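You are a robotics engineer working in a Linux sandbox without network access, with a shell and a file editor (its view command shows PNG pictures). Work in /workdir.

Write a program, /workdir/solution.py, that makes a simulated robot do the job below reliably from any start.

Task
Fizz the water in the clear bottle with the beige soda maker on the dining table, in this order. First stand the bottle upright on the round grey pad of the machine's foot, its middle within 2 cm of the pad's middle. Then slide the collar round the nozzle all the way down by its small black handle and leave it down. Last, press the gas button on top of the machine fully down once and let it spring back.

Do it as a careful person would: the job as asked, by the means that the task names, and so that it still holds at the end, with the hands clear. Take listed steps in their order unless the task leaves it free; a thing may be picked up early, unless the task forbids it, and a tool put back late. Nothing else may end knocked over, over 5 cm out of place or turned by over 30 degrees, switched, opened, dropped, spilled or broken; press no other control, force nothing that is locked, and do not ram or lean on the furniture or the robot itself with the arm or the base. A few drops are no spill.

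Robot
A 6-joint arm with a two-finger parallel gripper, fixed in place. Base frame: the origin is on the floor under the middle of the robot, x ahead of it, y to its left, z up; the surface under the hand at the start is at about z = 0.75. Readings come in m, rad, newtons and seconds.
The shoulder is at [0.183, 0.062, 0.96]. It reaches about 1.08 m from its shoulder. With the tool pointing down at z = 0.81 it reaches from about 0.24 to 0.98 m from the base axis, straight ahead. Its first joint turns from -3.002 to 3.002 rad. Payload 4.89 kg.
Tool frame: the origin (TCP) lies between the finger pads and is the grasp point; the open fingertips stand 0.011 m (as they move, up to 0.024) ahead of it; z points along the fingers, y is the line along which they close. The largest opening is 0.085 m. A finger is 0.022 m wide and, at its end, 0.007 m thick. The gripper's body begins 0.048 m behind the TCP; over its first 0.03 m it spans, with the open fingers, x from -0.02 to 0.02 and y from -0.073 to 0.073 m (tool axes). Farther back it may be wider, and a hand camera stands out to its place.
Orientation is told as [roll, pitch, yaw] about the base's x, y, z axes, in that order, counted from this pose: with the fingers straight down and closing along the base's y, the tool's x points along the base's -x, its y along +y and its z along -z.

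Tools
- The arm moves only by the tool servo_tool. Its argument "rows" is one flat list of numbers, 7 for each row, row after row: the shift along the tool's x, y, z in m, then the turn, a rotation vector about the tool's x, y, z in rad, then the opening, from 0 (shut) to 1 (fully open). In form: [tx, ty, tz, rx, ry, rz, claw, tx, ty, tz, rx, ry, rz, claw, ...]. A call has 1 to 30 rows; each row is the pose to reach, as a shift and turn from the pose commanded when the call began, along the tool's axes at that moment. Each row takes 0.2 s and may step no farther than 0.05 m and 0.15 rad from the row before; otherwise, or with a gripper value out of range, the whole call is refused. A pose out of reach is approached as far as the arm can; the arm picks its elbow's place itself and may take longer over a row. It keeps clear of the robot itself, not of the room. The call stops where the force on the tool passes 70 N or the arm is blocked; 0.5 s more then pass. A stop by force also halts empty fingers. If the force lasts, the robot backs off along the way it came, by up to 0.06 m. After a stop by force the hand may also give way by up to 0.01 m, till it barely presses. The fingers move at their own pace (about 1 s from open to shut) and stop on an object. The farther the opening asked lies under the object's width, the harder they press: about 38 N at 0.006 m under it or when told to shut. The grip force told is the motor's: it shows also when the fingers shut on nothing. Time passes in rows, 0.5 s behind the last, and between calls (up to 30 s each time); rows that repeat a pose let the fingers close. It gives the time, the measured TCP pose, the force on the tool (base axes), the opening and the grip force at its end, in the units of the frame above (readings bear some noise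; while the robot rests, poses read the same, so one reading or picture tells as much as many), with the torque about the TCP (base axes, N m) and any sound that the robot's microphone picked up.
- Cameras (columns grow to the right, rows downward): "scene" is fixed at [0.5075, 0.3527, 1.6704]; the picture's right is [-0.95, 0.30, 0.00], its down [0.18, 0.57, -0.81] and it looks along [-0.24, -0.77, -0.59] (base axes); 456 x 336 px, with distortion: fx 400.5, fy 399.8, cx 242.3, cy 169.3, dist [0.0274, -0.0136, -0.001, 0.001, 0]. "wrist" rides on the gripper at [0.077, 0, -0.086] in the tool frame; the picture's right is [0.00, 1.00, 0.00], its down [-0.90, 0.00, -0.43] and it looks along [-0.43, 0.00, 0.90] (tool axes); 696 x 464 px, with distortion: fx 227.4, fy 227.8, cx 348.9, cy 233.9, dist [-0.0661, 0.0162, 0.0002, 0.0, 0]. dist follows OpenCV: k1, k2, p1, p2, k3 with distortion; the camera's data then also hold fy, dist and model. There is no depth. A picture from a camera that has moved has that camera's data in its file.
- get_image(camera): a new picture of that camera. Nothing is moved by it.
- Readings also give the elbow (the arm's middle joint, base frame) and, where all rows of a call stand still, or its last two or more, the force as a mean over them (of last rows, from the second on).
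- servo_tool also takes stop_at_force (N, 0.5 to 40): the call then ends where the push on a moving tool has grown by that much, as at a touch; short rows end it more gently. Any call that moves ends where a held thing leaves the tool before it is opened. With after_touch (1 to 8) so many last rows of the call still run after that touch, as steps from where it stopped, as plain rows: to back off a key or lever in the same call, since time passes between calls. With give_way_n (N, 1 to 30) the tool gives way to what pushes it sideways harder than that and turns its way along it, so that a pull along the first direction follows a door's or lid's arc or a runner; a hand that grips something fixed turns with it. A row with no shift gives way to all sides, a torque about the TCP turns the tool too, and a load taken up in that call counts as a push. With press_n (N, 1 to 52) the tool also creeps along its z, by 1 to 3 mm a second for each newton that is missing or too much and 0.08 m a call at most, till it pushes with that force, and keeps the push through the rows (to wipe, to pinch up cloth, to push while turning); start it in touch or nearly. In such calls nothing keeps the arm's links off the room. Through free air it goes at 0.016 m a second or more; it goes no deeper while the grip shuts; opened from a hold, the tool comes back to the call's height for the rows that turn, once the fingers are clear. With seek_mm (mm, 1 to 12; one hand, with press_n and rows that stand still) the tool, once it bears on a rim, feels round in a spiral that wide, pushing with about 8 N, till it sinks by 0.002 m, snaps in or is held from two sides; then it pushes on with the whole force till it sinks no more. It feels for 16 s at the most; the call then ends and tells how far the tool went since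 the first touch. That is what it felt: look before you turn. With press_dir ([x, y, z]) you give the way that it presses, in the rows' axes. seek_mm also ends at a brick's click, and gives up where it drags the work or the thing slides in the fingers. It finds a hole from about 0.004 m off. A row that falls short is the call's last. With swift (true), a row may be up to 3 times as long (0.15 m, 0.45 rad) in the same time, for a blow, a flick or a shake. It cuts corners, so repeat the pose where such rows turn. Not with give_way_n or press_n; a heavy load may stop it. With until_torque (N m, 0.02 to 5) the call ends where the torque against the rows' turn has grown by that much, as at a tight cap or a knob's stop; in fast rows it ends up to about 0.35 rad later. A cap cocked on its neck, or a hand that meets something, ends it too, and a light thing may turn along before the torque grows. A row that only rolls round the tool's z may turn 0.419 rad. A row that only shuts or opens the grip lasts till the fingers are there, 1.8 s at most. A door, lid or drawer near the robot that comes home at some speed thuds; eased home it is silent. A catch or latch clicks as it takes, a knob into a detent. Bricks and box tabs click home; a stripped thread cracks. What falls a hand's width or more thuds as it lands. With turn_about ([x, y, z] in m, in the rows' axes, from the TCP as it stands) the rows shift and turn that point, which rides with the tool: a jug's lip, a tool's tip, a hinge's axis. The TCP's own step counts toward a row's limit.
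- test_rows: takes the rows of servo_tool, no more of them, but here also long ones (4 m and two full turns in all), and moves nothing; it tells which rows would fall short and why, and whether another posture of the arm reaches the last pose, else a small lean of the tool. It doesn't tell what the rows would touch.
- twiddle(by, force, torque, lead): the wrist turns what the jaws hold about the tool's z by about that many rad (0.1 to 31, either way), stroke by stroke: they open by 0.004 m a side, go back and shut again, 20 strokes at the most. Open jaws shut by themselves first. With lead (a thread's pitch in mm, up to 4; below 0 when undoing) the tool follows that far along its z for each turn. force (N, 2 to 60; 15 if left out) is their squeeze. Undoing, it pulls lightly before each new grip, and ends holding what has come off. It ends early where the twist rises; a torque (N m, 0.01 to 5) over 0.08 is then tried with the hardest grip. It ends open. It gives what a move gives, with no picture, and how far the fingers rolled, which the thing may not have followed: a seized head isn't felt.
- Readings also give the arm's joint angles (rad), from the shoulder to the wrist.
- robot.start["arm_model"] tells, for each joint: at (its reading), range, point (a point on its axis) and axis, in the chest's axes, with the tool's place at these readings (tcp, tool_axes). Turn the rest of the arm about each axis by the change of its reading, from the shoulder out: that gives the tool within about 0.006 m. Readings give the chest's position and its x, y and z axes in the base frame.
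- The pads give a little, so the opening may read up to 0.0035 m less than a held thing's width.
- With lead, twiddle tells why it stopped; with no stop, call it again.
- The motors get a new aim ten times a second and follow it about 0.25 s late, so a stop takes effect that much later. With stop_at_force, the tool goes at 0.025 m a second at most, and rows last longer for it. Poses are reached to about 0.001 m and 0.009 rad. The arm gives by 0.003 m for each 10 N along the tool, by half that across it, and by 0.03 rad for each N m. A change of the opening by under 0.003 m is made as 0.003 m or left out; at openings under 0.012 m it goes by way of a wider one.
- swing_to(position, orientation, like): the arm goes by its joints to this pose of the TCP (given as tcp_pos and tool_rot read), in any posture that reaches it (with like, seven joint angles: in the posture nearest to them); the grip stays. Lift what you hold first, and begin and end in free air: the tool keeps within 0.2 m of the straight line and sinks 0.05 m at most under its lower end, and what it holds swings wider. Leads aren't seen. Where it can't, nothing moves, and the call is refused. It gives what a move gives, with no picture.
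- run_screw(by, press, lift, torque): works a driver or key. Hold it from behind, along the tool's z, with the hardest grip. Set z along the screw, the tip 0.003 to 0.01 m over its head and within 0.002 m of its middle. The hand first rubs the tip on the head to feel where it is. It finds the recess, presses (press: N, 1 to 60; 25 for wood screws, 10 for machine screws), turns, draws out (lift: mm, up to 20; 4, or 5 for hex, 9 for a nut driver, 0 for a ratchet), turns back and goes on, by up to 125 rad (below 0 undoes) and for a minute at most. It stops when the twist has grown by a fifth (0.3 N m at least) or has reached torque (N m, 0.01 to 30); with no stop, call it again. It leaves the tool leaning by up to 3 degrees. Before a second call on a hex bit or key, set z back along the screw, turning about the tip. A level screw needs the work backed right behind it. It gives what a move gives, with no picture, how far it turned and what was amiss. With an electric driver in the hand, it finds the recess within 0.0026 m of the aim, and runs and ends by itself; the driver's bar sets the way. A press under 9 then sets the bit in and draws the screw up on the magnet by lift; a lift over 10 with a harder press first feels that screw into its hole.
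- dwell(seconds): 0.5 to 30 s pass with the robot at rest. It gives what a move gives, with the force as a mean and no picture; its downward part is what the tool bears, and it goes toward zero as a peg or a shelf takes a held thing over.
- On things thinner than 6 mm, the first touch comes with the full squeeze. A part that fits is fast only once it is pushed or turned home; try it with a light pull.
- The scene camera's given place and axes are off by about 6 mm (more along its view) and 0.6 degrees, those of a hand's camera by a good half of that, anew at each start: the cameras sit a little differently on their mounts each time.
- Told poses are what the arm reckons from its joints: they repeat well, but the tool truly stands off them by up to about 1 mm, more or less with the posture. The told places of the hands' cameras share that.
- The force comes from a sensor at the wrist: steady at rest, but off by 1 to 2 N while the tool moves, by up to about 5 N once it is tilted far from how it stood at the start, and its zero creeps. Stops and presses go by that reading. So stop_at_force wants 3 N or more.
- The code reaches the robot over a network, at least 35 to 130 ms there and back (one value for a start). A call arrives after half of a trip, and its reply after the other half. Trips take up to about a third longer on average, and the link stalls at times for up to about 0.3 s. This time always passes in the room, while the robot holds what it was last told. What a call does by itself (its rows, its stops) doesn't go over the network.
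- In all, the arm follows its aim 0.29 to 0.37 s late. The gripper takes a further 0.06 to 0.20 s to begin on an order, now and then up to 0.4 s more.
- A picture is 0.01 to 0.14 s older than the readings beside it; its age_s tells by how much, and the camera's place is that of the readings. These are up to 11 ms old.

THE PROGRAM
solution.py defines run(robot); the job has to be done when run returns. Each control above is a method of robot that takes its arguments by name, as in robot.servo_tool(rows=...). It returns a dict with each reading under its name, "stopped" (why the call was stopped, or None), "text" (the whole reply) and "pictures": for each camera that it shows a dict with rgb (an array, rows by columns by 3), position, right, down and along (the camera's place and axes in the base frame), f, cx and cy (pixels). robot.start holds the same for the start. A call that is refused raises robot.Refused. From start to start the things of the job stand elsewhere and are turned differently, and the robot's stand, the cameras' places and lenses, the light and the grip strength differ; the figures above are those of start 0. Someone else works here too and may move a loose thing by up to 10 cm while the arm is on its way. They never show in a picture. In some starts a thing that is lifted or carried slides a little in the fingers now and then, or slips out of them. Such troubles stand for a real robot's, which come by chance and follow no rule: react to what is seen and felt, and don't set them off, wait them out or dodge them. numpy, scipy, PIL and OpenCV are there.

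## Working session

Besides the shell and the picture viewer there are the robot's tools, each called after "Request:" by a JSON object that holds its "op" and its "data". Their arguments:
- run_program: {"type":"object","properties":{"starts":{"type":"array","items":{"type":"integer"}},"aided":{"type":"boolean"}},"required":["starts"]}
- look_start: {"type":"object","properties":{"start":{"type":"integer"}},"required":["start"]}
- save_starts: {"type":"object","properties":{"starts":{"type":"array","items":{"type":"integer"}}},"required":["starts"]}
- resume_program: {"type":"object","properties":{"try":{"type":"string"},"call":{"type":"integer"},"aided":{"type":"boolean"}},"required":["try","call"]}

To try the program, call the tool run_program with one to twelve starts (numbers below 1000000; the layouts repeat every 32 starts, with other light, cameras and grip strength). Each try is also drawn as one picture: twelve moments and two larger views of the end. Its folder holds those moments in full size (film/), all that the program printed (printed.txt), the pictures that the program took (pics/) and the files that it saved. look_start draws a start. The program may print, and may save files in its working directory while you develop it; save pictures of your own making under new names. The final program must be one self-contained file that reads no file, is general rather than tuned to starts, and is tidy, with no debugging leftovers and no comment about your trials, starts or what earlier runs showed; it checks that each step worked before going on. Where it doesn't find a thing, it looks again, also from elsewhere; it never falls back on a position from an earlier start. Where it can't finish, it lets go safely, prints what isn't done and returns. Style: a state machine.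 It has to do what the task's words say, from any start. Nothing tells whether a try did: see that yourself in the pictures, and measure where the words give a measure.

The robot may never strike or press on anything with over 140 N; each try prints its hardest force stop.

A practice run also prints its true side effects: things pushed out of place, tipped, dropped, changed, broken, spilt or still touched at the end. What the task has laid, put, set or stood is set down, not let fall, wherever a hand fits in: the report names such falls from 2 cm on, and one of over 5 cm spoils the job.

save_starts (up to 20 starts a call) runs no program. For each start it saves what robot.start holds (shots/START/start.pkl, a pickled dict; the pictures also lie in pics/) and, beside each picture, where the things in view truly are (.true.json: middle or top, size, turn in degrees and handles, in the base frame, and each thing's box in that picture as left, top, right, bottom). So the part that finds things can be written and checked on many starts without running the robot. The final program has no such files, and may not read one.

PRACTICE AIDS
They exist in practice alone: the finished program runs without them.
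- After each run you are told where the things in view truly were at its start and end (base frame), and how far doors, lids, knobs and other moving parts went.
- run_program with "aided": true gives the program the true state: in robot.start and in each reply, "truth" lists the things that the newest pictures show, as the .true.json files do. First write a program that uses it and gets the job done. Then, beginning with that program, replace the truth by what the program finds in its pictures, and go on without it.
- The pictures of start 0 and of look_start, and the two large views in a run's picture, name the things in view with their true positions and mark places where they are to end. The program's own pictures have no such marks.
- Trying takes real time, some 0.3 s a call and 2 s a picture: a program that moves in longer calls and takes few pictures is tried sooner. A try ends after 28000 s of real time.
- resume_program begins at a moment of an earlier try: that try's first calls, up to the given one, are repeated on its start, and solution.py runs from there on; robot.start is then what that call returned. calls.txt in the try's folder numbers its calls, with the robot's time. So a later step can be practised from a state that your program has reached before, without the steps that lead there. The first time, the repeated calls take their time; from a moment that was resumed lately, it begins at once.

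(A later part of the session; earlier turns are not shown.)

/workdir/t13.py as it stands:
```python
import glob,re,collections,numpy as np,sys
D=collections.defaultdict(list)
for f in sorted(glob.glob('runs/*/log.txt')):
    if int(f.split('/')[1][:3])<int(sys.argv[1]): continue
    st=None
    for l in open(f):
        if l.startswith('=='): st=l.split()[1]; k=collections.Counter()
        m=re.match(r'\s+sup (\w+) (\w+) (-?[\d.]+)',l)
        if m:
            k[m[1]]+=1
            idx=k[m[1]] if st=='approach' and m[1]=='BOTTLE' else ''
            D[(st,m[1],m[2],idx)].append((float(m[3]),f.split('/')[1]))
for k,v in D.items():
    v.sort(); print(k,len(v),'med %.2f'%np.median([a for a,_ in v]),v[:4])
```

```bash
cd /workdir && cat runs/023_start141/log.txt | cut -c1-200 | head -150; echo ------; cat runs/023_start145/log.txt | cut -c1-200 | head -60
```

```text
== find_machine
  mv 2.4 [0.3998, -0.22, 1.3201] F [0.3, -0.2, 0.5] w 0.0853 0.1 q5 1.57 
  pic 0 wrist [0.4, -0.226, 0.866] 0
  pic 1 scene [0.4, -0.226, 0.866] 0
    sup MACHINE wrist 0.83  [ 0.48   -0.4758  0.75    1.9167] 
== measure_machine
  pic 2 scene [0.4, -0.226, 0.866] 0
  mv 12.2 [0.3618, -0.4207, 1.2003] F [0.8, -1.4, 0.2] w 0.0853 0.0 q5 1.06 
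  pic 3 wrist [0.4, -0.226, 0.866] 0
  mv 14.7 [0.4359, -0.3541, 1.2007] F [0.7, -0.2, -0.7] w 0.0853 0.1 q5 1.73 
  pic 4 wrist [0.4, -0.226, 0.866] 0
  mv 17.3 [0.5352, -0.3582, 1.1999] F [0.2, 0.6, -1.4] w 0.0853 0.0 q5 2.17 
  pic 5 wrist [0.4, -0.226, 0.866] 0
    sup MACHINE wrist 0.83  [ 0.4808 -0.4721  0.7497  1.9254] 
    sup MACHINE wrist 0.89  [ 0.4808 -0.4721  0.7497  1.9254] 
    sup MACHINE wrist 0.84  [ 0.4808 -0.4721  0.7497  1.9254] 
    sup MACHINE wrist 0.86  [ 0.4808 -0.4721  0.7497  1.9254] 
== find_bottle
  mv 23.2 [0.3995, -0.2199, 1.3196] F [0.6, -0.3, 0.0] w 0.0853 0.1 q5 1.57 
  pic 6 wrist [0.4, -0.226, 0.866] 0
  pic 7 scene [0.4, -0.226, 0.866] 0
  mv 26.9 [0.5197, 0.0605, 1.2796] F [0.3, -0.7, -0.3] w 0.0853 0.0 q5 1.85 
  pic 8 wrist [0.4, -0.226, 0.866] 0
  pic 9 scene [0.4, -0.226, 0.866] 0
    sup CUP wrist 0.69  [ 0.3968 -0.2277  0.7497] 
    sup BODY wrist 0.64  [ 0.3968 -0.2277  0.7497] 
== approach
  test every row is in reach
  mv 37.1 [0.3704, -0.1321, 1.1998] F [1.3, 0.0, -0.8] w 0.0853 0.1 q5 1.92 
  pic 10 wrist [0.4, -0.226, 0.866] 0
  pic 11 scene [0.4, -0.226, 0.866] 0
    sup MACHINE wrist 0.72  [ 0.4808 -0.4721  0.7497  1.9254] 1
    sup MACHINE scene 0.81  [ 0.4808 -0.4721  0.7497  1.9254] 1
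    sup MACHINE wrist 0.73 /0.57 [ 0.4848 -0.4801  0.7497  1.9254] 28
    sup MACHINE scene 0.81 /0.45 [ 0.4808 -0.4721  0.7497  1.9254] 30
    sup CUP wrist 0.82  [ 0.3989 -0.2281  0.7497] 
    sup BODY wrist 0.63  [ 0.3989 -0.2281  0.7497] 
  mv 40.1 [0.3749, -0.1411, 1.0417] F [1.2, -0.6, -0.8] w 0.0853 0.0 q5 2.03 
  pic 12 wrist [0.4, -0.226, 0.866] 0
    sup CUP wrist 0.78  [ 0.3982 -0.2272  0.7497] 
    sup BODY wrist 0.75  [ 0.3982 -0.2272  0.7497] 
  mv 42.2 [0.3742, -0.1402, 0.972] F [0.9, -0.1, -1.3] w 0.0853 0.1 q5 2.20 
  pic 13 wrist [0.4, -0.226, 0.866] 0
    sup CUP wrist 0.76  [ 0.398  -0.2276  0.7497] 
    sup BODY wrist 0.73  [ 0.398  -0.2276  0.7497] 
  mv 45.3 [0.3873, -0.1894, 0.9118] F [1.2, 0.2, -1.7] w 0.0853 0.0 q5 2.34 
  pic 14 wrist [0.4, -0.226, 0.866] 0
    sup CUP wrist 0.83  [ 0.3977 -0.228   0.7497] 
    sup BODY wrist 0.39  [ 0.3977 -0.228   0.7497] 
  mv 48.4 [0.3968, -0.2244, 0.8819] F [1.2, -0.1, -1.6] w 0.0853 0.0 q5 2.31 
== grip
  pic 15 wrist [0.4, -0.226, 0.866] 0
    sup CUP_RIM wrist 0.71 /0.26 [ 0.3978 -0.228   0.7502] 15
  mv 50.1 [0.3969, -0.2244, 0.8823] F [3.4, 1.3, -1.8] w 0.076 27.7 q5 2.30 
== carry
  test every row is in reach
  mv 52.1 [0.3971, -0.2243, 0.9088] F [1.8, -0.3, -9.2] w 0.076 27.1 q5 2.31 
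  pic 16 wrist [0.399, -0.227, 0.893] 0
    sup CUP_RIM wrist 0.67 /0.25 [ 0.3961 -0.2284  0.7776] 14
  mv 54.9 [0.4084, -0.2596, 0.91] F [4.1, 0.4, -0.4] w 0.078 1.7 q5 2.19 stopped in row 7: the force on the tool changed by as much as was asked; the commanded pose now lies on the row's line, as far 
== rescue
== stand_bottle
  mv 56.4 [0.4085, -0.2595, 0.9099] F [2.8, -0.3, -1.7] w 0.076 27.9 q5 2.19 stopped in row 4: the force on the tool changed by as much as was asked; the commanded pose now lies on the row's line, as 
  mv 58.0 [0.4079, -0.2602, 0.9099] F [1.6, -0.1, -2.1] w 0.0853 0.1 q5 2.19 
  test every row is in reach
  mv 58.9 [0.4079, -0.2602, 0.9099] F [2.0, -0.1, -1.9] w 0.0853 0.2 q5 2.19 
  mv 60.5 [0.397, -0.226, 0.9118] F [1.6, -0.6, -2.1] w 0.0853 0.0 q5 2.22 
  mv 62.0 [0.3832, -0.1778, 0.9724] F [1.3, -0.6, -1.6] w 0.0853 0.0 q5 2.10 
  mv 63.2 [0.383, -0.1779, 1.0422] F [1.1, -0.3, -1.3] w 0.0853 0.0 q5 1.96 
  mv 65.1 [0.3801, -0.1696, 1.2] F [1.1, -0.2, -0.8] w 0.0853 0.1 q5 1.86 
== approach
  test every row is in reach
  mv 67.3 [0.3832, -0.1688, 1.2004] F [0.8, -0.5, -0.6] w 0.0853 0.0 q5 1.88 
  pic 17 wrist [0.412, -0.265, 0.866] 0
  pic 18 scene [0.412, -0.265, 0.866] 0
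    sup MACHINE wrist 0.70  [ 0.4808 -0.4721  0.7497  1.9254] 1
    sup MACHINE scene 0.81  [ 0.4808 -0.4721  0.7497  1.9254] 1
    sup MACHINE wrist 0.70 /0.51 [ 0.4808 -0.4721  0.7497  1.9254] 30
    sup MACHINE scene 0.81 /0.45 [ 0.4808 -0.4721  0.7497  1.9254] 30
    sup CUP wrist 0.83  [ 0.4107 -0.2668  0.7497] 
    sup BODY wrist 0.61  [ 0.4107 -0.2668  0.7497] 
  mv 70.4 [0.3864, -0.1805, 1.0419] F [0.9, -0.2, -0.5] w 0.0853 0.1 q5 1.98 
  pic 19 wrist [0.412, -0.265, 0.866] 0
    sup CUP wrist 0.73  [ 0.4103 -0.2665  0.7497] 
    sup BODY wrist 0.70  [ 0.4103 -0.2665  0.7497] 
  mv 72.5 [0.3861, -0.18, 0.9723] F [1.4, -0.3, -1.0] w 0.0853 0.0 q5 2.12 
  pic 20 wrist [0.412, -0.265, 0.866] 0
    sup CUP wrist 0.75  [ 0.4099 -0.2667  0.7497] 
    sup BODY wrist 0.74  [ 0.4099 -0.2667  0.7497] 
  mv 75.6 [0.3984, -0.2285, 0.9125] F [1.4, -0.3, -1.5] w 0.0853 0.1 q5 2.24 
  pic 21 wrist [0.412, -0.265, 0.866] 0
    sup CUP wrist 0.82  [ 0.4098 -0.2674  0.7497] 
    sup BODY wrist 0.39  [ 0.4098 -0.2674  0.7497] 
  mv 78.8 [0.4083, -0.2638, 0.8819] F [1.7, 0.0, -1.8] w 0.0853 0.1 q5 2.21 
== grip
  pic 22 wrist [0.412, -0.265, 0.866] 0
    sup CUP_RIM wrist 0.70 /0.26 [ 0.4093 -0.2676  0.7497] 16
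  mv 80.5 [0.4088, -0.2637, 0.8821] F [2.3, -0.7, -0.1] w 0.0756 27.7 q5 2.21 
== carry
  test every row is in reach
  mv 82.5 [0.4083, -0.2642, 0.909] F [1.7, 0.0, -9.3] w 0.0756 28.3 q5 2.21 
  pic 23 wrist [0.41, -0.267, 0.893] 0
    sup CUP_RIM wrist 0.63 /0.26 [ 0.4084 -0.2682  0.7773] 15
  mv 85.2 [0.4187, -0.2967, 0.9108] F [0.5, -1.0, -2.2] w 0.0771 0.5 q5 2.09 stopped in row 7: the force on the tool changed by as much as was asked; the commanded pose now lies on the row's line, as 
== rescue
== stand_bottle
  mv 86.0 [0.4184, -0.297, 0.9108] F [0.6, -0.9, -2.5] w 0.0764 27.8 q5 2.09 stopped in row 1: the force on the tool changed by as much as was asked; the commanded pose now lies on the row's line, as 
  mv 87.2 [0.4183, -0.297, 0.9109] F [1.8, -0.9, -2.1] w 0.0853 0.1 q5 2.08 
  test every row is in reach
  mv 88.2 [0.4183, -0.297, 0.9108] F [1.9, -0.7, -1.9] w 0.0853 0.1 q5 2.08 
  mv 89.8 [0.4077, -0.2631, 0.9119] F [1.9, -0.8, -1.8] w 0.0853 0.1 q5 2.11 
  mv 91.4 [0.3932, -0.2145, 0.9719] F [1.5, -0.4, -1.3] w 0.0853 0.0 q5 2.03 
  mv 92.7 [0.3933, -0.2146, 1.0416] F [1.4, 0.3, -0.9] w 0.0853 0.0 q5 1.91 
  mv 94.5 [0.3904, -0.2051, 1.2003] F [0.9, 0.0, -1.5] w 0.0853 0.1 q5 1.82 
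== approach
  test every row is in reach
  mv 96.4 [0.3934, -0.2043, 1.1999] F [1.0, 0.1, -1.1] w 0.0853 0.0 q5 1.84 
  pic 24 wrist [0.42, -0.303, 0.866] 0
  pic 25 scene [0.42, -0.303, 0.866] 0
    sup MACHINE wrist 0.65  [ 0.4848 -0.4761  0.7497  1.9254] 0
    sup MACHINE scene 0.80  [ 0.4808 -0.4721  0.7497  1.9254] 1
    sup MACHINE wrist 0.65 /0.49 [ 0.4848 -0.4761  0.7497  1.9254] 29
    sup MACHINE scene 0.80 /0.44 [ 0.4808 -0.4721  0.7497  1.9254] 30
    sup CUP wrist 0.79  [ 0.4185 -0.3048  0.7497] 
    sup BODY wrist 0.65  [ 0.4185 -0.3048  0.7497] 
  mv 99.3 [0.3949, -0.2181, 1.0417] F [1.1, -0.4, -0.6] w 0.0853 0.0 q5 1.93 
  pic 26 wrist [0.42, -0.303, 0.866] 0
    sup CUP wrist 0.73  [ 0.4181 -0.3046  0.7497] 
    sup BODY wrist 0.68  [ 0.4181 -0.3046  0.7497] 
  mv 101.5 [0.3943, -0.2178, 0.9715] F [1.2, -0.4, -1.3] w 0.0853 0.1 q5 2.05 
  pic 27 wrist [0.42, -0.303, 0.866] 0
    sup CUP wrist 0.73  [ 0.418  -0.3053  0.7497] 
    sup BODY wrist 0.71  [ 0.418  -0.3053  0.7497] 
  mv 104.5 [0.4072, -0.2669, 0.9114] F [1.7, -0.2, -1.8] w 0.0853 0.0 q5 2.14 
  pic 28 wrist [0.42, -0.303, 0.866] 0
    sup CUP wrist 0.85  [ 0.4179 -0.3059  0.7497] 
    sup BODY wrist 0.39  [ 0.4179 -0.3059  0.7497] 
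  mv 107.7 [0.4169, -0.3024, 0.8812] F [1.7, 0.1, -1.7] w 0.0853 0.1 q5 2.12 
== grip
  pic 29 wrist [0.42, -0.303, 0.866] 0
    sup CUP_RIM wrist 0.71 /0.27 [ 0.4179 -0.3059  0.7502] 15
  mv 109.4 [0.4171, -0.3023, 0.8814] F [2.3, -0.2, -2.1] w 0.0756 28.0 q5 2.12 
== carry
  test every row is in reach
  mv 111.4 [0.4178, -0.3025, 0.9077] F [1.9, 0.0, -9.1] w 0.0756 27.8 q5 2.12 
  pic 30 wrist [0.419, -0.305, 0.892] 0
    sup CUP_RIM wrist 0.66 /0.26 [ 0.4178 -0.3062  0.7762] 16
  mv 115.5 [0.4417, -0.3661, 0.9081] F [1.8, -0.4, -8.7] w 0.0756 27.4 q5 1.89 
  pic 31 wrist [0.443, -0.368, 0.892] 0
    sup CUP_RIM wrist 0.69 /0.25 [ 0.442  -0.3698  0.7761] 17
------
== find_machine
  mv 1.6 [0.3997, -0.2203, 1.3202] F [0.5, -0.2, -0.3] w 0.0853 0.1 q5 1.57 
  pic 0 wrist [0.441, -0.242, 0.866] 0
  pic 1 scene [0.441, -0.242, 0.866] 0
    sup MACHINE wrist 0.77  [ 0.4338 -0.4283  0.75    1.9188] 
== measure_machine
  pic 2 scene [0.441, -0.242, 0.866] 0
  mv 11.9 [0.316, -0.373, 1.1999] F [1.3, 1.9, -0.8] w 0.0853 0.0 q5 1.02 
  pic 3 wrist [0.441, -0.242, 0.866] 0
  mv 14.5 [0.3901, -0.3057, 1.2003] F [0.5, 0.1, 0.5] w 0.0853 0.1 q5 1.72 
  pic 4 wrist [0.441, -0.242, 0.866] 0
  mv 17.1 [0.489, -0.3103, 1.2001] F [1.0, -1.4, 1.6] w 0.0853 0.1 q5 2.17 
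  pic 5 wrist [0.441, -0.242, 0.866] 0
    sup MACHINE wrist 0.79  [ 0.4325 -0.4217  0.7501  1.9218] 
    sup MACHINE wrist 0.85  [ 0.4325 -0.4217  0.7501  1.9218] 
    sup MACHINE wrist 0.80  [ 0.4325 -0.4217  0.7501  1.9218] 
    sup MACHINE wrist 0.85  [ 0.4325 -0.4217  0.7501  1.9218] 
== find_bottle
  mv 23.3 [0.4002, -0.2199, 1.3202] F [0.4, 0.1, 0.1] w 0.0853 0.0 q5 1.57 
  pic 6 wrist [0.441, -0.242, 0.866] 0
  pic 7 scene [0.441, -0.242, 0.866] 0
  mv 27.0 [0.5202, 0.06, 1.2801] F [0.1, 0.6, -0.2] w 0.0853 0.1 q5 1.85 
  pic 8 wrist [0.441, -0.242, 0.866] 0
  pic 9 scene [0.441, -0.242, 0.866] 0
    sup CUP wrist 0.59  [ 0.4386 -0.2451  0.7501] 
    sup BODY wrist 0.36  [ 0.4386 -0.2451  0.7501] 
    sup CUP wrist 0.37  [ 0.4386 -0.2451  0.7501] 
    sup BODY wrist 0.51  [ 0.4386 -0.2451  0.7501] 
== find_bottle
  mv 36.9 [0.3999, -0.2202, 1.32] F [0.0, -0.1, 0.2] w 0.0853 0.1 q5 1.57 
  pic 10 wrist [0.441, -0.242, 0.866] 0
  pic 11 scene [0.441, -0.242, 0.866] 0
  mv 41.4 [0.6803, -0.0993, 1.2999] F [0.6, -0.2, 0.2] w 0.0853 0.0 q5 1.74 
  pic 12 wrist [0.441, -0.242, 0.866] 0
  pic 13 scene [0.441, -0.242, 0.866] 0
    sup CUP wrist 0.59  [ 0.4394 -0.2453  0.7501] 
    sup BODY wrist 0.33  [ 0.4394 -0.2453  0.7501] 
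    sup CUP wrist 0.56  [ 0.4394 -0.2453  0.7501] 
    sup BODY wrist 0.73  [ 0.4394 -0.2453  0.7501] 
== approach
  test every row is in reach
  mv 52.3 [0.4051, -0.1515, 1.2] F [1.2, -0.3, 0.3] w 0.0853 0.0 q5 1.87 
  pic 14 wrist [0.441, -0.242, 0.866] 0
  pic 15 scene [0.441, -0.242, 0.866] 0
    sup MACHINE wrist 0.64  [ 0.4325 -0.4217  0.7501  1.9218] 1
    sup MACHINE scene 0.55  [ 0.4325 -0.4217  0.7501  1.9218] 1
    sup MACHINE wrist 0.64 /0.43 [ 0.4325 -0.4217  0.7501  1.9218] 30
    sup MACHINE scene 0.55 /0.33 [ 0.4325 -0.4217  0.7501  1.9218] 30
    sup CUP wrist 0.69  [ 0.441  -0.2418  0.7501] 
    sup BODY wrist 0.54  [ 0.441  -0.2418  0.7501] 
  mv 55.4 [0.4102, -0.1574, 1.0426] F [0.7, -0.2, 0.1] w 0.0853 0.1 q5 1.98 
  pic 16 wrist [0.441, -0.242, 0.866] 0
    sup CUP wrist 0.70  [ 0.4411 -0.2423  0.7501] 
    sup BODY wrist 0.54  [ 0.4411 -0.2423  0.7501] 
  mv 57.6 [0.4103, -0.1572, 0.9722] F [0.3, 0.3, 0.8] w 0.0853 0.0 q5 2.12 
  pic 17 wrist [0.441, -0.242, 0.866] 0
    sup CUP wrist 0.65  [ 0.4414 -0.2426  0.7501] 
    sup BODY wrist 0.62  [ 0.4414 -0.2426  0.7501] 
  mv 60.9 [0.4276, -0.2047, 0.9123] F [1.8, 0.3, 1.0] w 0.0853 0.2 q5 2.24 
  pic 18 wrist [0.441, -0.242, 0.866] 0
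```

```bash
cd /workdir && cp main.py solution.py && python - <<'E'
import ast, re, collections
src=open('solution.py').read()
tree=ast.parse(src)
words=collections.Counter(re.findall(r'[A-Za-z_]\w*',src))
names=set()
for n in ast.walk(tree):
    if isinstance(n,(ast.FunctionDef,ast.ClassDef)): names.add(n.name)
    elif isinstance(n,ast.Name) and isinstance(n.ctx,ast.Store): names.add(n.id)
    elif isinstance(n,ast.Attribute) and isinstance(n.ctx,ast.Store): names.add(n.attr)
    elif isinstance(n,ast.alias): names.add(n.asname or n.name)
    elif isinstance(n,ast.arg): names.add(n.arg)
print([n for n in names if words[n]<2])
print(max(map(len,src.splitlines())))
E
grep -n -i "truth\|open(\|pickle\|debug\|start [0-9]" solution.py; python t13.py 23 | tail -30
```

```text
[]
120
('find_machine', 'MACHINE', 'wrist', '') 12 med 0.74 [(0.71, '023_start140'), (0.72, '023_start142'), (0.72, '023_start148'), (0.73, '023_start144')]
('measure_machine', 'MACHINE', 'wrist', '') 48 med 0.84 [(0.72, '023_start148'), (0.72, '023_start148'), (0.73, '023_start140'), (0.74, '023_start142')]
('find_bottle', 'CUP', 'wrist', '') 15 med 0.69 [(0.37, '023_start145'), (0.56, '023_start145'), (0.59, '023_start145'), (0.59, '023_start145')]
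('find_bottle', 'BODY', 'wrist', '') 15 med 0.62 [(0.33, '023_start145'), (0.36, '023_start145'), (0.49, '023_start144'), (0.5, '023_start147')]
('approach', 'MACHINE', 'wrist', '') 28 med 0.71 [(0.51, '023_start142'), (0.51, '023_start142'), (0.64, '023_start145'), (0.64, '023_start145')]
('approach', 'MACHINE', 'scene', '') 28 med 0.55 [(0.26, '023_start136'), (0.26, '023_start136'), (0.39, '023_start143'), (0.39, '023_start143')]
('approach', 'CUP', 'wrist', '') 56 med 0.74 [(0.63, '023_start144'), (0.65, '023_start145'), (0.66, '023_start140'), (0.68, '023_start144')]
('approach', 'BODY', 'wrist', '') 56 med 0.62 [(0.39, '023_start141'), (0.39, '023_start141'), (0.39, '023_start141'), (0.4, '023_start145')]
('grip', 'CUP_RIM', 'wrist', '') 14 med 0.66 [(0.47, '023_start144'), (0.53, '023_start143'), (0.54, '023_start145'), (0.57, '023_start149')]
('carry', 'CUP_RIM', 'wrist', '') 64 med 0.63 [(0.46, '023_start143'), (0.49, '023_start140'), (0.5, '023_start140'), (0.5, '023_start144')]
('inspect', 'MACHINE', 'wrist', '') 144 med 0.64 [(0.57, '023_start144'), (0.57, '023_start144'), (0.57, '023_start144'), (0.57, '023_start144')]
('inspect', 'CUP', 'wrist', '') 36 med 0.60 [(0.51, '023_start140'), (0.52, '023_start144'), (0.53, '023_start140'), (0.53, '023_start148')]
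('inspect', 'BODY', 'wrist', '') 36 med 0.55 [(0.5, '023_start146'), (0.5, '023_start147'), (0.5, '023_start149'), (0.51, '023_start140')]
('inspect', 'HANDLE', 'wrist', '') 72 med 0.81 [(0.68, '023_start144'), (0.69, '023_start141'), (0.69, '023_start142'), (0.69, '023_start145')]
```

Request:
{"op": "run_program", "data": {"starts": [22,23,24,25,26,27,28,29,30,31], "aided": false}}

```text
start 22: the program ran to its end; ended at 182 s after 112 calls; force stops 0; side effects: none; picture: runs/024_start22/film.png
truly, at the start (base frame, m): soda bottle middle [0.403, -0.226, 0.866], turned 99.0 degrees; soda maker foot top [0.432, -0.471, 0.764], turned -160.0 degrees; bottle collar middle [0.43, -0.464, 1.047], slid to 0.0 (shut 0.0, open 0.05); gas button middle [0.44, -0.492, 1.138], slid to -0.0 (shut 0.0, open 0.003); soda maker middle [0.448, -0.515, 0.942], turned -160.0 degrees
truly, at the end (base frame, m): soda bottle middle [0.433, -0.472, 0.88], turned 110.0 degrees; bottle collar middle [0.43, -0.464, 0.997], slid to 0.05 (shut 0.0, open 0.05); gas button middle [0.44, -0.492, 1.138], slid to -0.0 (shut 0.0, open 0.003)
truly, parts that move: bottle collar slides from 0 (shut) to 50 (open) mm: 0 at the start, 0 to 50 on the way, 50 at the end; gas button slides from 0 (shut) to 3 (open) mm: -0 at the start, -0 to 3 on the way, -0 at the end
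find_machine
measure_machine
find_bottle
approach
grip
carry
rescue
stand_bottle
approach
grip
carry
stand_bottle
inspect
lower_collar
inspect
press_button
inspect
The water is fizzed.

start 23: the program ran to its end; ended at 160 s after 88 calls; force stops 0; side effects: none; picture: runs/024_start23/film.png
truly, at the start (base frame, m): soda bottle middle [0.641, -0.151, 0.866], turned -158.0 degrees; soda maker foot top [0.532, -0.421, 0.764], turned -160.0 degrees; bottle collar middle [0.53, -0.414, 1.047], slid to 0.0 (shut 0.0, open 0.05); gas button middle [0.54, -0.442, 1.138], slid to -0.0 (shut 0.0, open 0.003)
truly, at the end (base frame, m): soda bottle middle [0.532, -0.421, 0.88], turned -173.0 degrees; bottle collar middle [0.53, -0.414, 0.997], slid to 0.05 (shut 0.0, open 0.05); gas button middle [0.54, -0.442, 1.138], slid to -0.0 (shut 0.0, open 0.003)
truly, parts that move: bottle collar slides from 0 (shut) to 50 (open) mm: 0 at the start, 0 to 50 on the way, 50 at the end; gas button slides from 0 (shut) to 3 (open) mm: -0 at the start, -0 to 3 on the way, -0 at the end
find_machine
measure_machine
find_bottle
approach
grip
carry
stand_bottle
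inspect
lower_collar
inspect
press_button
inspect
The water is fizzed.

start 24: the program ran to its end; ended at 159 s after 89 calls; force stops 0; side effects: none; picture: runs/024_start24/film.png
truly, at the start (base frame, m): soda bottle middle [0.613, -0.184, 0.866], turned -79.0 degrees; soda maker foot top [0.482, -0.471, 0.764], turned -160.0 degrees; bottle collar middle [0.48, -0.464, 1.047], slid to 0.0 (shut 0.0, open 0.05); gas button middle [0.49, -0.492, 1.138], slid to -0.0 (shut 0.0, open 0.003)
truly, at the end (base frame, m): soda bottle middle [0.482, -0.471, 0.88], turned -89.0 degrees; bottle collar middle [0.48, -0.464, 0.997], slid to 0.05 (shut 0.0, open 0.05); gas button middle [0.49, -0.492, 1.138], slid to -0.0 (shut 0.0, open 0.003)
truly, parts that move: bottle collar slides from 0 (shut) to 50 (open) mm: 0 at the start, 0 to 50 on the way, 50 at the end; gas button slides from 0 (shut) to 3 (open) mm: -0 at the start, -0 to 3 on the way, -0 at the end
find_machine
measure_machine
find_bottle
approach
grip
carry
stand_bottle
inspect
lower_collar
inspect
press_button
inspect
The water is fizzed.

start 25: the program ran to its end; ended at 192 s after 113 calls; force stops 0; side effects: none; picture: runs/024_start25/film.png
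truly, at the start (base frame, m): soda bottle middle [0.528, -0.334, 0.866], turned 179.0 degrees; soda maker foot top [0.432, -0.471, 0.764], turned -160.0 degrees; bottle collar middle [0.43, -0.464, 1.047], slid to 0.0 (shut 0.0, open 0.05); gas button middle [0.44, -0.492, 1.138], slid to -0.0 (shut 0.0, open 0.003)
truly, at the end (base frame, m): soda bottle middle [0.432, -0.472, 0.88], turned -178.0 degrees; bottle collar middle [0.43, -0.464, 0.997], slid to 0.05 (shut 0.0, open 0.05); gas button middle [0.44, -0.492, 1.138], slid to -0.0 (shut 0.0, open 0.003)
truly, parts that move: bottle collar slides from 0 (shut) to 50 (open) mm: 0 at the start, 0 to 50 on the way, 50 at the end; gas button slides from 0 (shut) to 3 (open) mm: -0 at the start, -0 to 3 on the way, -0 at the end
find_machine
measure_machine
find_bottle
approach
grip
carry
rescue
stand_bottle
approach
grip
carry
stand_bottle
inspect
lower_collar
inspect
press_button
inspect
The water is fizzed.

start 26: the program ran to its end; ended at 150 s after 88 calls; force stops 0; side effects: none; picture: runs/024_start26/film.png
truly, at the start (base frame, m): soda bottle middle [0.408, -0.178, 0.866], turned -7.0 degrees; soda maker foot top [0.482, -0.421, 0.764], turned -160.0 degrees; bottle collar middle [0.48, -0.414, 1.047], slid to 0.0 (shut 0.0, open 0.05); gas button middle [0.49, -0.442, 1.138], slid to -0.0 (shut 0.0, open 0.003)
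truly, at the end (base frame, m): soda bottle middle [0.483, -0.42, 0.88], turned -7.0 degrees; soda maker foot top [0.482, -0.421, 0.764], turned -160.0 degrees; bottle collar middle [0.48, -0.414, 0.997], slid to 0.05 (shut 0.0, open 0.05); gas button middle [0.49, -0.442, 1.138], slid to -0.0 (shut 0.0, open 0.003)
truly, parts that move: bottle collar slides from 0 (shut) to 50 (open) mm: 0 at the start, 0 to 50 on the way, 50 at the end; gas button slides from 0 (shut) to 3 (open) mm: -0 at the start, -0 to 3 on the way, -0 at the end
find_machine
measure_machine
find_bottle
approach
grip
carry
stand_bottle
inspect
lower_collar
inspect
press_button
inspect
The water is fizzed.

start 27: the program ran to its end; ended at 210 s after 136 calls; force stops 0; side effects: none; picture: runs/024_start27/film.png
truly, at the start (base frame, m): soda bottle middle [0.572, -0.071, 0.866], turned 30.0 degrees; soda maker foot top [0.432, -0.421, 0.764], turned -160.0 degrees; bottle collar middle [0.43, -0.414, 1.047], slid to 0.0 (shut 0.0, open 0.05); gas button middle [0.44, -0.442, 1.138], slid to -0.0 (shut 0.0, open 0.003)
truly, at the end (base frame, m): soda bottle middle [0.433, -0.422, 0.88], turned -3.0 degrees; bottle collar middle [0.43, -0.414, 0.997], slid to 0.05 (shut 0.0, open 0.05); gas button middle [0.44, -0.442, 1.138], slid to -0.0 (shut 0.0, open 0.003)
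truly, parts that move: bottle collar slides from 0 (shut) to 50 (open) mm: 0 at the start, 0 to 50 on the way, 50 at the end; gas button slides from 0 (shut) to 3 (open) mm: -0 at the start, -0 to 3 on the way, -0 at the end
find_machine
measure_machine
find_bottle
approach
grip
carry
rescue
stand_bottle
approach
grip
carry
rescue
stand_bottle
approach
grip
carry
stand_bottle
inspect
lower_collar
inspect
press_button
inspect
The water is fizzed.

start 28: the program ran to its end; ended at 156 s after 89 calls; force stops 0; side effects: none; picture: runs/024_start28/film.png
truly, at the start (base frame, m): soda bottle middle [0.566, -0.095, 0.866], turned -101.0 degrees; soda maker foot top [0.432, -0.421, 0.764], turned -160.0 degrees; bottle collar middle [0.43, -0.414, 1.047], slid to 0.0 (shut 0.0, open 0.05); gas button middle [0.44, -0.442, 1.138], slid to -0.0 (shut 0.0, open 0.003); soda maker middle [0.448, -0.465, 0.942], turned -160.0 degrees
truly, at the end (base frame, m): soda bottle middle [0.433, -0.421, 0.88], turned -125.0 degrees; soda maker foot top [0.432, -0.421, 0.764], turned -160.0 degrees; bottle collar middle [0.43, -0.414, 0.997], slid to 0.05 (shut 0.0, open 0.05); gas button middle [0.44, -0.442, 1.138], slid to -0.0 (shut 0.0, open 0.003)
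truly, parts that move: bottle collar slides from 0 (shut) to 50 (open) mm: 0 at the start, 0 to 50 on the way, 50 at the end; gas button slides from 0 (shut) to 3 (open) mm: -0 at the start, -0 to 3 on the way, -0 at the end
find_machine
measure_machine
find_bottle
approach
grip
carry
stand_bottle
inspect
lower_collar
inspect
press_button
inspect
The water is fizzed.

start 29: the program ran to its end; ended at 153 s after 89 calls; force stops 0; side effects: none; picture: runs/024_start29/film.png
truly, at the start (base frame, m): soda bottle middle [0.554, -0.149, 0.866], turned -165.0 degrees; soda maker foot top [0.482, -0.471, 0.764], turned -160.0 degrees; bottle collar middle [0.48, -0.464, 1.047], slid to 0.0 (shut 0.0, open 0.05); gas button middle [0.49, -0.492, 1.138], slid to -0.0 (shut 0.0, open 0.003)
truly, at the end (base frame, m): soda bottle middle [0.482, -0.471, 0.88], turned -180.0 degrees; bottle collar middle [0.48, -0.464, 0.997], slid to 0.05 (shut 0.0, open 0.05); gas button middle [0.49, -0.492, 1.138], slid to -0.0 (shut 0.0, open 0.003)
truly, parts that move: bottle collar slides from 0 (shut) to 50 (open) mm: 0 at the start, 0 to 50 on the way, 50 at the end; gas button slides from 0 (shut) to 3 (open) mm: -0 at the start, -0 to 3 on the way, -0 at the end
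find_machine
measure_machine
find_bottle
approach
grip
carry
stand_bottle
inspect
lower_collar
inspect
press_button
inspect
The water is fizzed.

start 30: the program ran to its end; ended at 152 s after 88 calls; force stops 0; side effects: none; picture: runs/024_start30/film.png
truly, at the start (base frame, m): soda bottle middle [0.588, -0.223, 0.866], turned -177.0 degrees; soda maker foot top [0.482, -0.471, 0.764], turned -160.0 degrees; bottle collar middle [0.48, -0.464, 1.047], slid to 0.0 (shut 0.0, open 0.05); gas button middle [0.49, -0.492, 1.138], slid to -0.0 (shut 0.0, open 0.003)
truly, at the end (base frame, m): soda bottle middle [0.482, -0.472, 0.88], turned 178.0 degrees; soda maker foot top [0.482, -0.471, 0.764], turned -160.0 degrees; bottle collar middle [0.48, -0.464, 0.997], slid to 0.05 (shut 0.0, open 0.05); gas button middle [0.49, -0.492, 1.138], slid to -0.0 (shut 0.0, open 0.003)
truly, parts that move: bottle collar slides from 0 (shut) to 50 (open) mm: 0 at the start, 0 to 50 on the way, 50 at the end; gas button slides from 0 (shut) to 3 (open) mm: -0 at the start, -0 to 3 on the way, -0 at the end
find_machine
measure_machine
find_bottle
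approach
grip
carry
stand_bottle
inspect
lower_collar
inspect
press_button
inspect
The water is fizzed.

start 31: the program ran to its end; ended at 160 s after 89 calls; force stops 0; side effects: none; picture: runs/024_start31/film.png
truly, at the start (base frame, m): soda bottle middle [0.622, -0.105, 0.866], turned 85.0 degrees; soda maker foot top [0.532, -0.421, 0.764], turned -160.0 degrees; bottle collar middle [0.53, -0.414, 1.047], slid to 0.0 (shut 0.0, open 0.05); gas button middle [0.54, -0.442, 1.138], slid to -0.0 (shut 0.0, open 0.003)
truly, at the end (base frame, m): soda bottle middle [0.533, -0.421, 0.88], turned 69.0 degrees; bottle collar middle [0.53, -0.414, 0.997], slid to 0.05 (shut 0.0, open 0.05); gas button middle [0.54, -0.442, 1.138], slid to -0.0 (shut 0.0, open 0.003)
truly, parts that move: bottle collar slides from 0 (shut) to 50 (open) mm: 0 at the start, 0 to 50 on the way, 50 at the end; gas button slides from 0 (shut) to 3 (open) mm: -0 at the start, -0 to 3 on the way, -0 at the end
find_machine
measure_machine
find_bottle
approach
grip
carry
stand_bottle
inspect
lower_collar
inspect
press_button
inspect
The water is fizzed.
```

View /workdir/runs/024_start27/film.png

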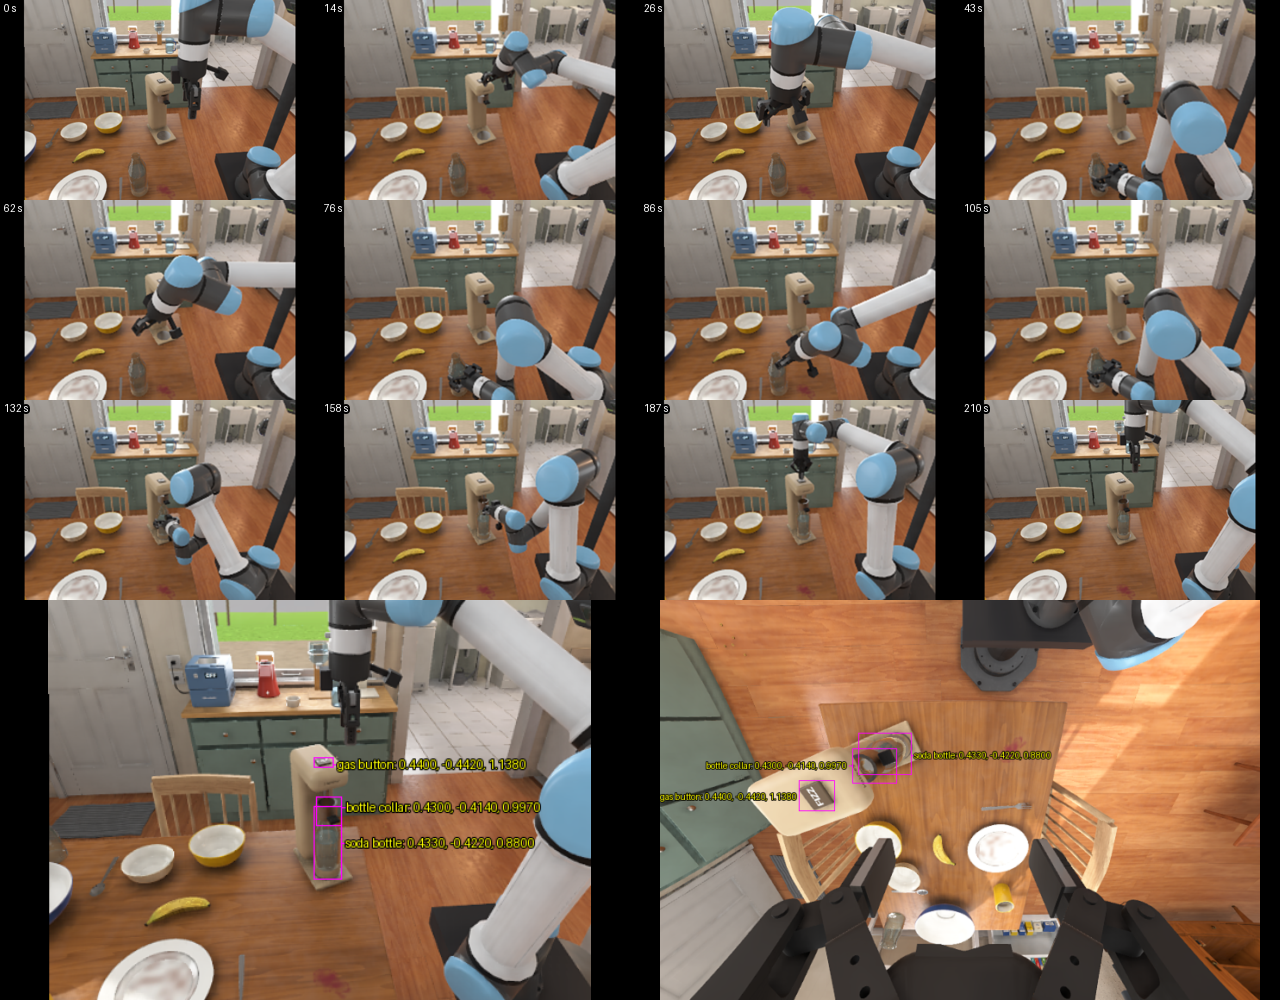

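```bash
cd /workdir && ls runs/024_start27 && cut -c1-260 runs/024_start27/calls.txt | sed -n 1,140p
```

```text
calls.txt
film
film.png
pics
printed.txt
solution.py
1 2.6 s servo_tool
2 2.7 s get_image
3 2.9 s get_image
4 9.3 s get_image
5 11.8 s servo_tool
6 11.8 s get_image
7 14.3 s servo_tool
8 14.4 s get_image
9 16.8 s servo_tool
10 16.9 s get_image
11 22.8 s servo_tool
12 22.8 s get_image
13 22.9 s get_image
14 26.4 s servo_tool
15 26.4 s get_image
16 26.5 s get_image
17 33.5 s test_rows
18 35.0 s servo_tool
19 35.0 s get_image
20 35.1 s get_image
21 37.8 s servo_tool
22 37.9 s get_image
23 40.0 s servo_tool
24 40.0 s get_image
25 43.0 s servo_tool
26 43.1 s get_image
27 46.1 s servo_tool
28 46.1 s get_image
29 47.8 s servo_tool
30 48.0 s test_rows
31 49.8 s servo_tool
32 49.8 s get_image
33 52.1 s servo_tool
34 53.3 s servo_tool
35 53.4 s test_rows
36 54.2 s servo_tool
37 55.9 s servo_tool
38 57.3 s servo_tool
39 58.5 s servo_tool
40 60.4 s servo_tool
41 61.6 s test_rows
42 62.5 s servo_tool
43 62.5 s get_image
44 62.6 s get_image
45 65.4 s servo_tool
46 65.5 s get_image
47 67.5 s servo_tool
48 67.5 s get_image
49 70.6 s servo_tool
50 70.6 s get_image
51 73.6 s servo_tool
52 73.7 s get_image
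53 75.3 s servo_tool
54 75.7 s test_rows
55 78.1 s servo_tool
56 79.7 s servo_tool
57 81.0 s servo_tool
58 81.0 s test_rows
59 81.8 s servo_tool
60 83.5 s servo_tool
61 85.1 s servo_tool
62 86.4 s servo_tool
63 88.2 s servo_tool
64 89.7 s test_rows
65 90.6 s servo_tool
66 90.6 s get_image
67 90.7 s get_image
68 93.5 s servo_tool
69 93.6 s get_image
70 95.6 s servo_tool
71 95.7 s get_image
72 98.7 s servo_tool
73 98.8 s get_image
74 101.8 s servo_tool
75 101.9 s get_image
76 103.5 s servo_tool
77 103.6 s test_rows
78 105.5 s servo_tool
79 105.5 s get_image
80 117.3 s servo_tool
81 120.1 s servo_tool
82 120.2 s get_image
83 122.8 s servo_tool
84 122.8 s get_image
85 125.5 s servo_tool
86 125.5 s get_image
87 128.1 s servo_tool
88 128.2 s get_image
89 130.9 s servo_tool
90 132.1 s servo_tool
91 132.2 s test_rows
92 133.0 s servo_tool
93 134.8 s servo_tool
94 136.4 s servo_tool
95 137.7 s servo_tool
96 139.5 s servo_tool
97 140.7 s servo_tool
98 142.7 s servo_tool
99 142.7 s get_image
100 145.4 s servo_tool
101 145.4 s get_image
102 148.7 s servo_tool
103 151.3 s servo_tool
104 154.4 s servo_tool
105 158.4 s servo_tool
106 159.7 s servo_tool
107 160.9 s servo_tool
108 162.1 s servo_tool
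109 163.4 s servo_tool
110 164.8 s servo_tool
111 166.4 s servo_tool
112 167.5 s servo_tool
113 169.5 s servo_tool
114 172.0 s servo_tool
115 172.8 s servo_tool
116 174.7 s servo_tool
117 174.7 s get_image
118 177.4 s servo_tool
119 177.4 s get_image
120 180.0 s servo_tool
121 182.3 s servo_tool
122 184.3 s servo_tool
123 187.1 s servo_tool
124 189.0 s servo_tool
125 190.2 s servo_tool
126 191.5 s servo_tool
127 193.9 s servo_tool
128 195.9 s servo_tool
129 198.4 s servo_tool
130 199.2 s servo_tool
131 201.1 s servo_tool
132 201.1 s get_image
133 203.8 s servo_tool
134 203.8 s get_image
135 206.4 s servo_tool
136 210.2 s servo_tool
```

```bash
cd /workdir && for s in 22 25; do echo == $s; sed -n 26,48p runs/024_start$s/calls.txt | tr '\n' ';'; echo; done
cat > solution.py <<'E'
def run(robot):
    r = robot.start
    print({k: r[k] for k in ("clock", "tcp_pos", "ft_force", "grip_width", "gripper_force", "stopped")})
    print(r["text"][:500])
E
```

```text
== 22
26 45.0 s get_image;27 48.1 s servo_tool;28 48.2 s get_image;29 50.0 s servo_tool;30 50.1 s test_rows;31 52.6 s servo_tool;32 52.7 s get_image;33 54.8 s servo_tool;34 56.1 s servo_tool;35 56.1 s test_rows;36 57.0 s servo_tool;37 58.8 s servo_tool;38 60.3 s servo_tool;39 61.6 s servo_tool;40 63.5 s servo_tool;41 64.7 s test_rows;42 65.7 s servo_tool;43 65.7 s get_image;44 65.8 s get_image;45 68.7 s servo_tool;46 68.8 s get_image;47 70.8 s servo_tool;48 70.9 s get_image;
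== 25
26 44.6 s get_image;27 47.8 s servo_tool;28 47.9 s get_image;29 49.8 s servo_tool;30 50.0 s test_rows;31 53.5 s servo_tool;32 55.6 s servo_tool;33 57.9 s servo_tool;34 58.1 s test_rows;35 59.0 s servo_tool;36 60.9 s servo_tool;37 62.5 s servo_tool;38 63.9 s servo_tool;39 65.9 s servo_tool;40 67.2 s test_rows;41 68.2 s servo_tool;42 68.3 s get_image;43 68.5 s get_image;44 71.4 s servo_tool;45 71.5 s get_image;46 73.7 s servo_tool;47 73.9 s get_image;48 77.1 s servo_tool;
```

Request:
{"op": "resume_program", "data": {"try": "024_start27", "call": 33}}

```text
start 27: the program ran to its end; ended at 52 s after 0 calls; force stops 0; side effects: soda bottle is still touched; soda collar was not taken as far as it goes; picture: runs/025_start27/film.png
truly, at the start (base frame, m): soda bottle middle [0.572, -0.071, 0.866], turned 30.0 degrees; soda maker foot top [0.432, -0.421, 0.764], turned -160.0 degrees; bottle collar middle [0.43, -0.414, 1.047], slid to 0.0 (shut 0.0, open 0.05); gas button middle [0.44, -0.442, 1.138], slid to -0.0 (shut 0.0, open 0.003)
truly, at the end (base frame, m): soda bottle middle [0.573, -0.072, 0.866], turned 30.0 degrees; soda maker foot top [0.432, -0.421, 0.764], turned -160.0 degrees; bottle collar middle [0.43, -0.414, 1.047], slid to 0.0 (shut 0.0, open 0.05); gas button middle [0.44, -0.442, 1.138], slid to -0.0 (shut 0.0, open 0.003); fork middle [0.66, -0.05, 0.753], turned 95.0 degrees; dinner plate middle [0.85, -0.07, 0.762], turned 0.0 degrees; banana middle [0.856, -0.305, 0.768]
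truly, parts that move: bottle collar slides from 0 (shut) to 50 (open) mm: 0 at the start, 0 to 0 on the way, 0 at the end; gas button slides from 0 (shut) to 3 (open) mm: -0 at the start, -0 to -0 on the way, -0 at the end
{'clock': 52.1, 'tcp_pos': [0.5699, -0.069, 0.9034], 'ft_force': [0.4, 1.6, -5.8], 'grip_width': 0.0785, 'gripper_force': 22.9, 'stopped': "stopped in row 8: the force on the tool changed by as much as was asked; the commanded pose now lies on the row's line, as far along as the tool got"}
clock: 52.1
tcp_pos: [0.5699, -0.069, 0.9034]
tool_rot: [-0.01, -1.256, -0.857]
ft_force: [0.4, 1.6, -5.8]
torque: [-0.16, -0.02, -0.02]
grip_width: 0.0785
gripper_force: 22.9
joint angles: [-0.077, 0.723, 0.0, 2.346, 4.204, 2.314, 0.3]
elbow: [0.3409, -0.015, 1.279]
joints allow a turn about the tool's z of: [2.618, -3.316]
chest position: [0.0001, -0.0002, 0.9598]
chest axes: [[1.0, 0.0, -0.0001], [0.0, 1.0, 0.0], [0.0001, 0.0, 1.0]]
stopped in row 8: the force on the tool changed by as much a
```

Request:
{"op": "resume_program", "data": {"try": "024_start27", "call": 55}}

```text
start 27: the program ran to its end; ended at 78 s after 0 calls; force stops 0; side effects: soda bottle is still touched; soda collar was not taken as far as it goes; picture: runs/026_start27/film.png
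truly, at the start (base frame, m): soda bottle middle [0.572, -0.071, 0.866], turned 30.0 degrees; soda maker foot top [0.432, -0.421, 0.764], turned -160.0 degrees; bottle collar middle [0.43, -0.414, 1.047], slid to 0.0 (shut 0.0, open 0.05); gas button middle [0.44, -0.442, 1.138], slid to -0.0 (shut 0.0, open 0.003)
truly, at the end (base frame, m): soda bottle middle [0.572, -0.072, 0.893], turned 30.0 degrees; soda maker foot top [0.432, -0.421, 0.764], turned -160.0 degrees; bottle collar middle [0.43, -0.414, 1.047], slid to 0.0 (shut 0.0, open 0.05); gas button middle [0.44, -0.442, 1.138], slid to -0.0 (shut 0.0, open 0.003); fork middle [0.66, -0.05, 0.753], turned 95.0 degrees; dinner plate middle [0.85, -0.07, 0.762], turned 0.0 degrees; banana middle [0.856, -0.305, 0.768]
truly, parts that move: bottle collar slides from 0 (shut) to 50 (open) mm: 0 at the start, 0 to 0 on the way, 0 at the end; gas button slides from 0 (shut) to 3 (open) mm: -0 at the start, -0 to -0 on the way, -0 at the end
{'clock': 77.5, 'tcp_pos': [0.5684, -0.0677, 0.9089], 'ft_force': [0.3, 1.1, -8.1], 'grip_width': 0.078, 'gripper_force': 22.8, 'stopped': None}
clock: 77.5
tcp_pos: [0.5684, -0.0677, 0.9089]
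tool_rot: [0.01, -1.253, -0.874]
ft_force: [0.3, 1.1, -8.1]
mean force: [0.03, 1.31, -7.81]
torque: [-0.15, -0.06, 0.0]
grip_width: 0.078
gripper_force: 22.8
joint angles: [-0.075, 0.702, 0.0, 2.354, 4.191, 2.311, 0.307]
elbow: [0.3339, -0.0139, 1.285]
joints allow a turn about the tool's z of: [2.618, -3.316]
chest position: [0.0001, -0.0002, 0.9598]
chest axes: [[1.0, 0.0, -0.0001], [0.0, 1.0, 0.0], [0.0001, 0.0, 1.0]]
```

Request:
{"op": "resume_program", "data": {"try": "024_start27", "call": 56}}

```text
start 27: the program ran to its end; ended at 81 s after 0 calls; force stops 0; side effects: soda bottle is still touched; soda collar was not taken as far as it goes; picture: runs/027_start27/film.png
truly, at the start (base frame, m): soda bottle middle [0.572, -0.071, 0.866], turned 30.0 degrees; soda maker foot top [0.432, -0.421, 0.764], turned -160.0 degrees; bottle collar middle [0.43, -0.414, 1.047], slid to 0.0 (shut 0.0, open 0.05); gas button middle [0.44, -0.442, 1.138], slid to -0.0 (shut 0.0, open 0.003)
truly, at the end (base frame, m): soda bottle middle [0.572, -0.071, 0.866], turned 30.0 degrees; soda maker foot top [0.432, -0.421, 0.764], turned -160.0 degrees; bottle collar middle [0.43, -0.414, 1.047], slid to 0.0 (shut 0.0, open 0.05); gas button middle [0.44, -0.442, 1.138], slid to -0.0 (shut 0.0, open 0.003); fork middle [0.66, -0.05, 0.753], turned 95.0 degrees; dinner plate middle [0.85, -0.07, 0.762], turned 0.0 degrees; banana middle [0.856, -0.305, 0.768]
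truly, parts that move: bottle collar slides from 0 (shut) to 50 (open) mm: 0 at the start, 0 to 0 on the way, 0 at the end; gas button slides from 0 (shut) to 3 (open) mm: -0 at the start, -0 to -0 on the way, -0 at the end
{'clock': 81.3, 'tcp_pos': [0.569, -0.0672, 0.8822], 'ft_force': [-0.1, 1.6, -5.6], 'grip_width': 0.078, 'gripper_force': 22.9, 'stopped': "stopped in row 16: the force on the tool changed by as much as was asked; the commanded pose now lies on the row's line, as far along as the tool got"}
clock: 81.3
tcp_pos: [0.569, -0.0672, 0.8822]
tool_rot: [0.012, -1.255, -0.876]
ft_force: [-0.1, 1.6, -5.6]
torque: [-0.08, -0.04, 0.06]
grip_width: 0.078
gripper_force: 22.9
joint angles: [-0.075, 0.791, 0.0, 2.335, 4.26, 2.313, 0.309]
elbow: [0.3619, -0.015, 1.259]
joints allow a turn about the tool's z of: [2.618, -3.316]
chest position: [0.0001, -0.0002, 0.9598]
chest axes: [[1.0, 0.0, -0.0001], [0.0, 1.0, 0.0], [0.0001, 0.0, 1.0]]
stopped in row 16: the force on the tool changed by as much
```

Request:
{"op": "resume_program", "data": {"try": "024_start22", "call": 31}}

```text
start 22: the program ran to its end; ended at 53 s after 0 calls; force stops 0; side effects: soda bottle is still touched; soda collar was not taken as far as it goes; picture: runs/028_start22/film.png
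truly, at the start (base frame, m): soda bottle middle [0.403, -0.226, 0.866], turned 99.0 degrees; soda maker foot top [0.432, -0.471, 0.764], turned -160.0 degrees; bottle collar middle [0.43, -0.464, 1.047], slid to 0.0 (shut 0.0, open 0.05); gas button middle [0.44, -0.492, 1.138], slid to -0.0 (shut 0.0, open 0.003); soda maker middle [0.448, -0.515, 0.942], turned -160.0 degrees
truly, at the end (base frame, m): soda bottle middle [0.401, -0.226, 0.869], turned 102.0 degrees; soda maker foot top [0.432, -0.471, 0.764], turned -160.0 degrees; bottle collar middle [0.43, -0.464, 1.047], slid to 0.0 (shut 0.0, open 0.05); gas button middle [0.44, -0.492, 1.138], slid to -0.0 (shut 0.0, open 0.003); fork middle [0.66, -0.1, 0.753], turned 95.0 degrees; soda maker middle [0.448, -0.515, 0.942], turned -160.0 degrees
truly, parts that move: bottle collar slides from 0 (shut) to 50 (open) mm: 0 at the start, 0 to 0 on the way, 0 at the end; gas button slides from 0 (shut) to 3 (open) mm: -0 at the start, -0 to -0 on the way, -0 at the end
{'clock': 52.6, 'tcp_pos': [0.3992, -0.2224, 0.9078], 'ft_force': [3.8, 2.5, -8.0], 'grip_width': 0.0772, 'gripper_force': 34.5, 'stopped': None}
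clock: 52.6
tcp_pos: [0.3992, -0.2224, 0.9078]
tool_rot: [-0.005, -1.253, -1.304]
ft_force: [3.8, 2.5, -8.0]
mean force: [3.68, 2.45, -7.17]
torque: [-0.29, 0.18, -0.57]
grip_width: 0.0772
gripper_force: 34.5
joint angles: [-0.499, 0.731, 0.0, 2.618, 4.475, 2.33, 0.316]
elbow: [0.3121, -0.1299, 1.2771]
joints allow a turn about the tool's z of: [2.618, -3.316]
chest position: [0.0002, -0.0, 0.9601]
chest axes: [[1.0, 0.0, -0.0001], [0.0, 1.0, 0.0001], [0.0001, -0.0001, 1.0]]
```

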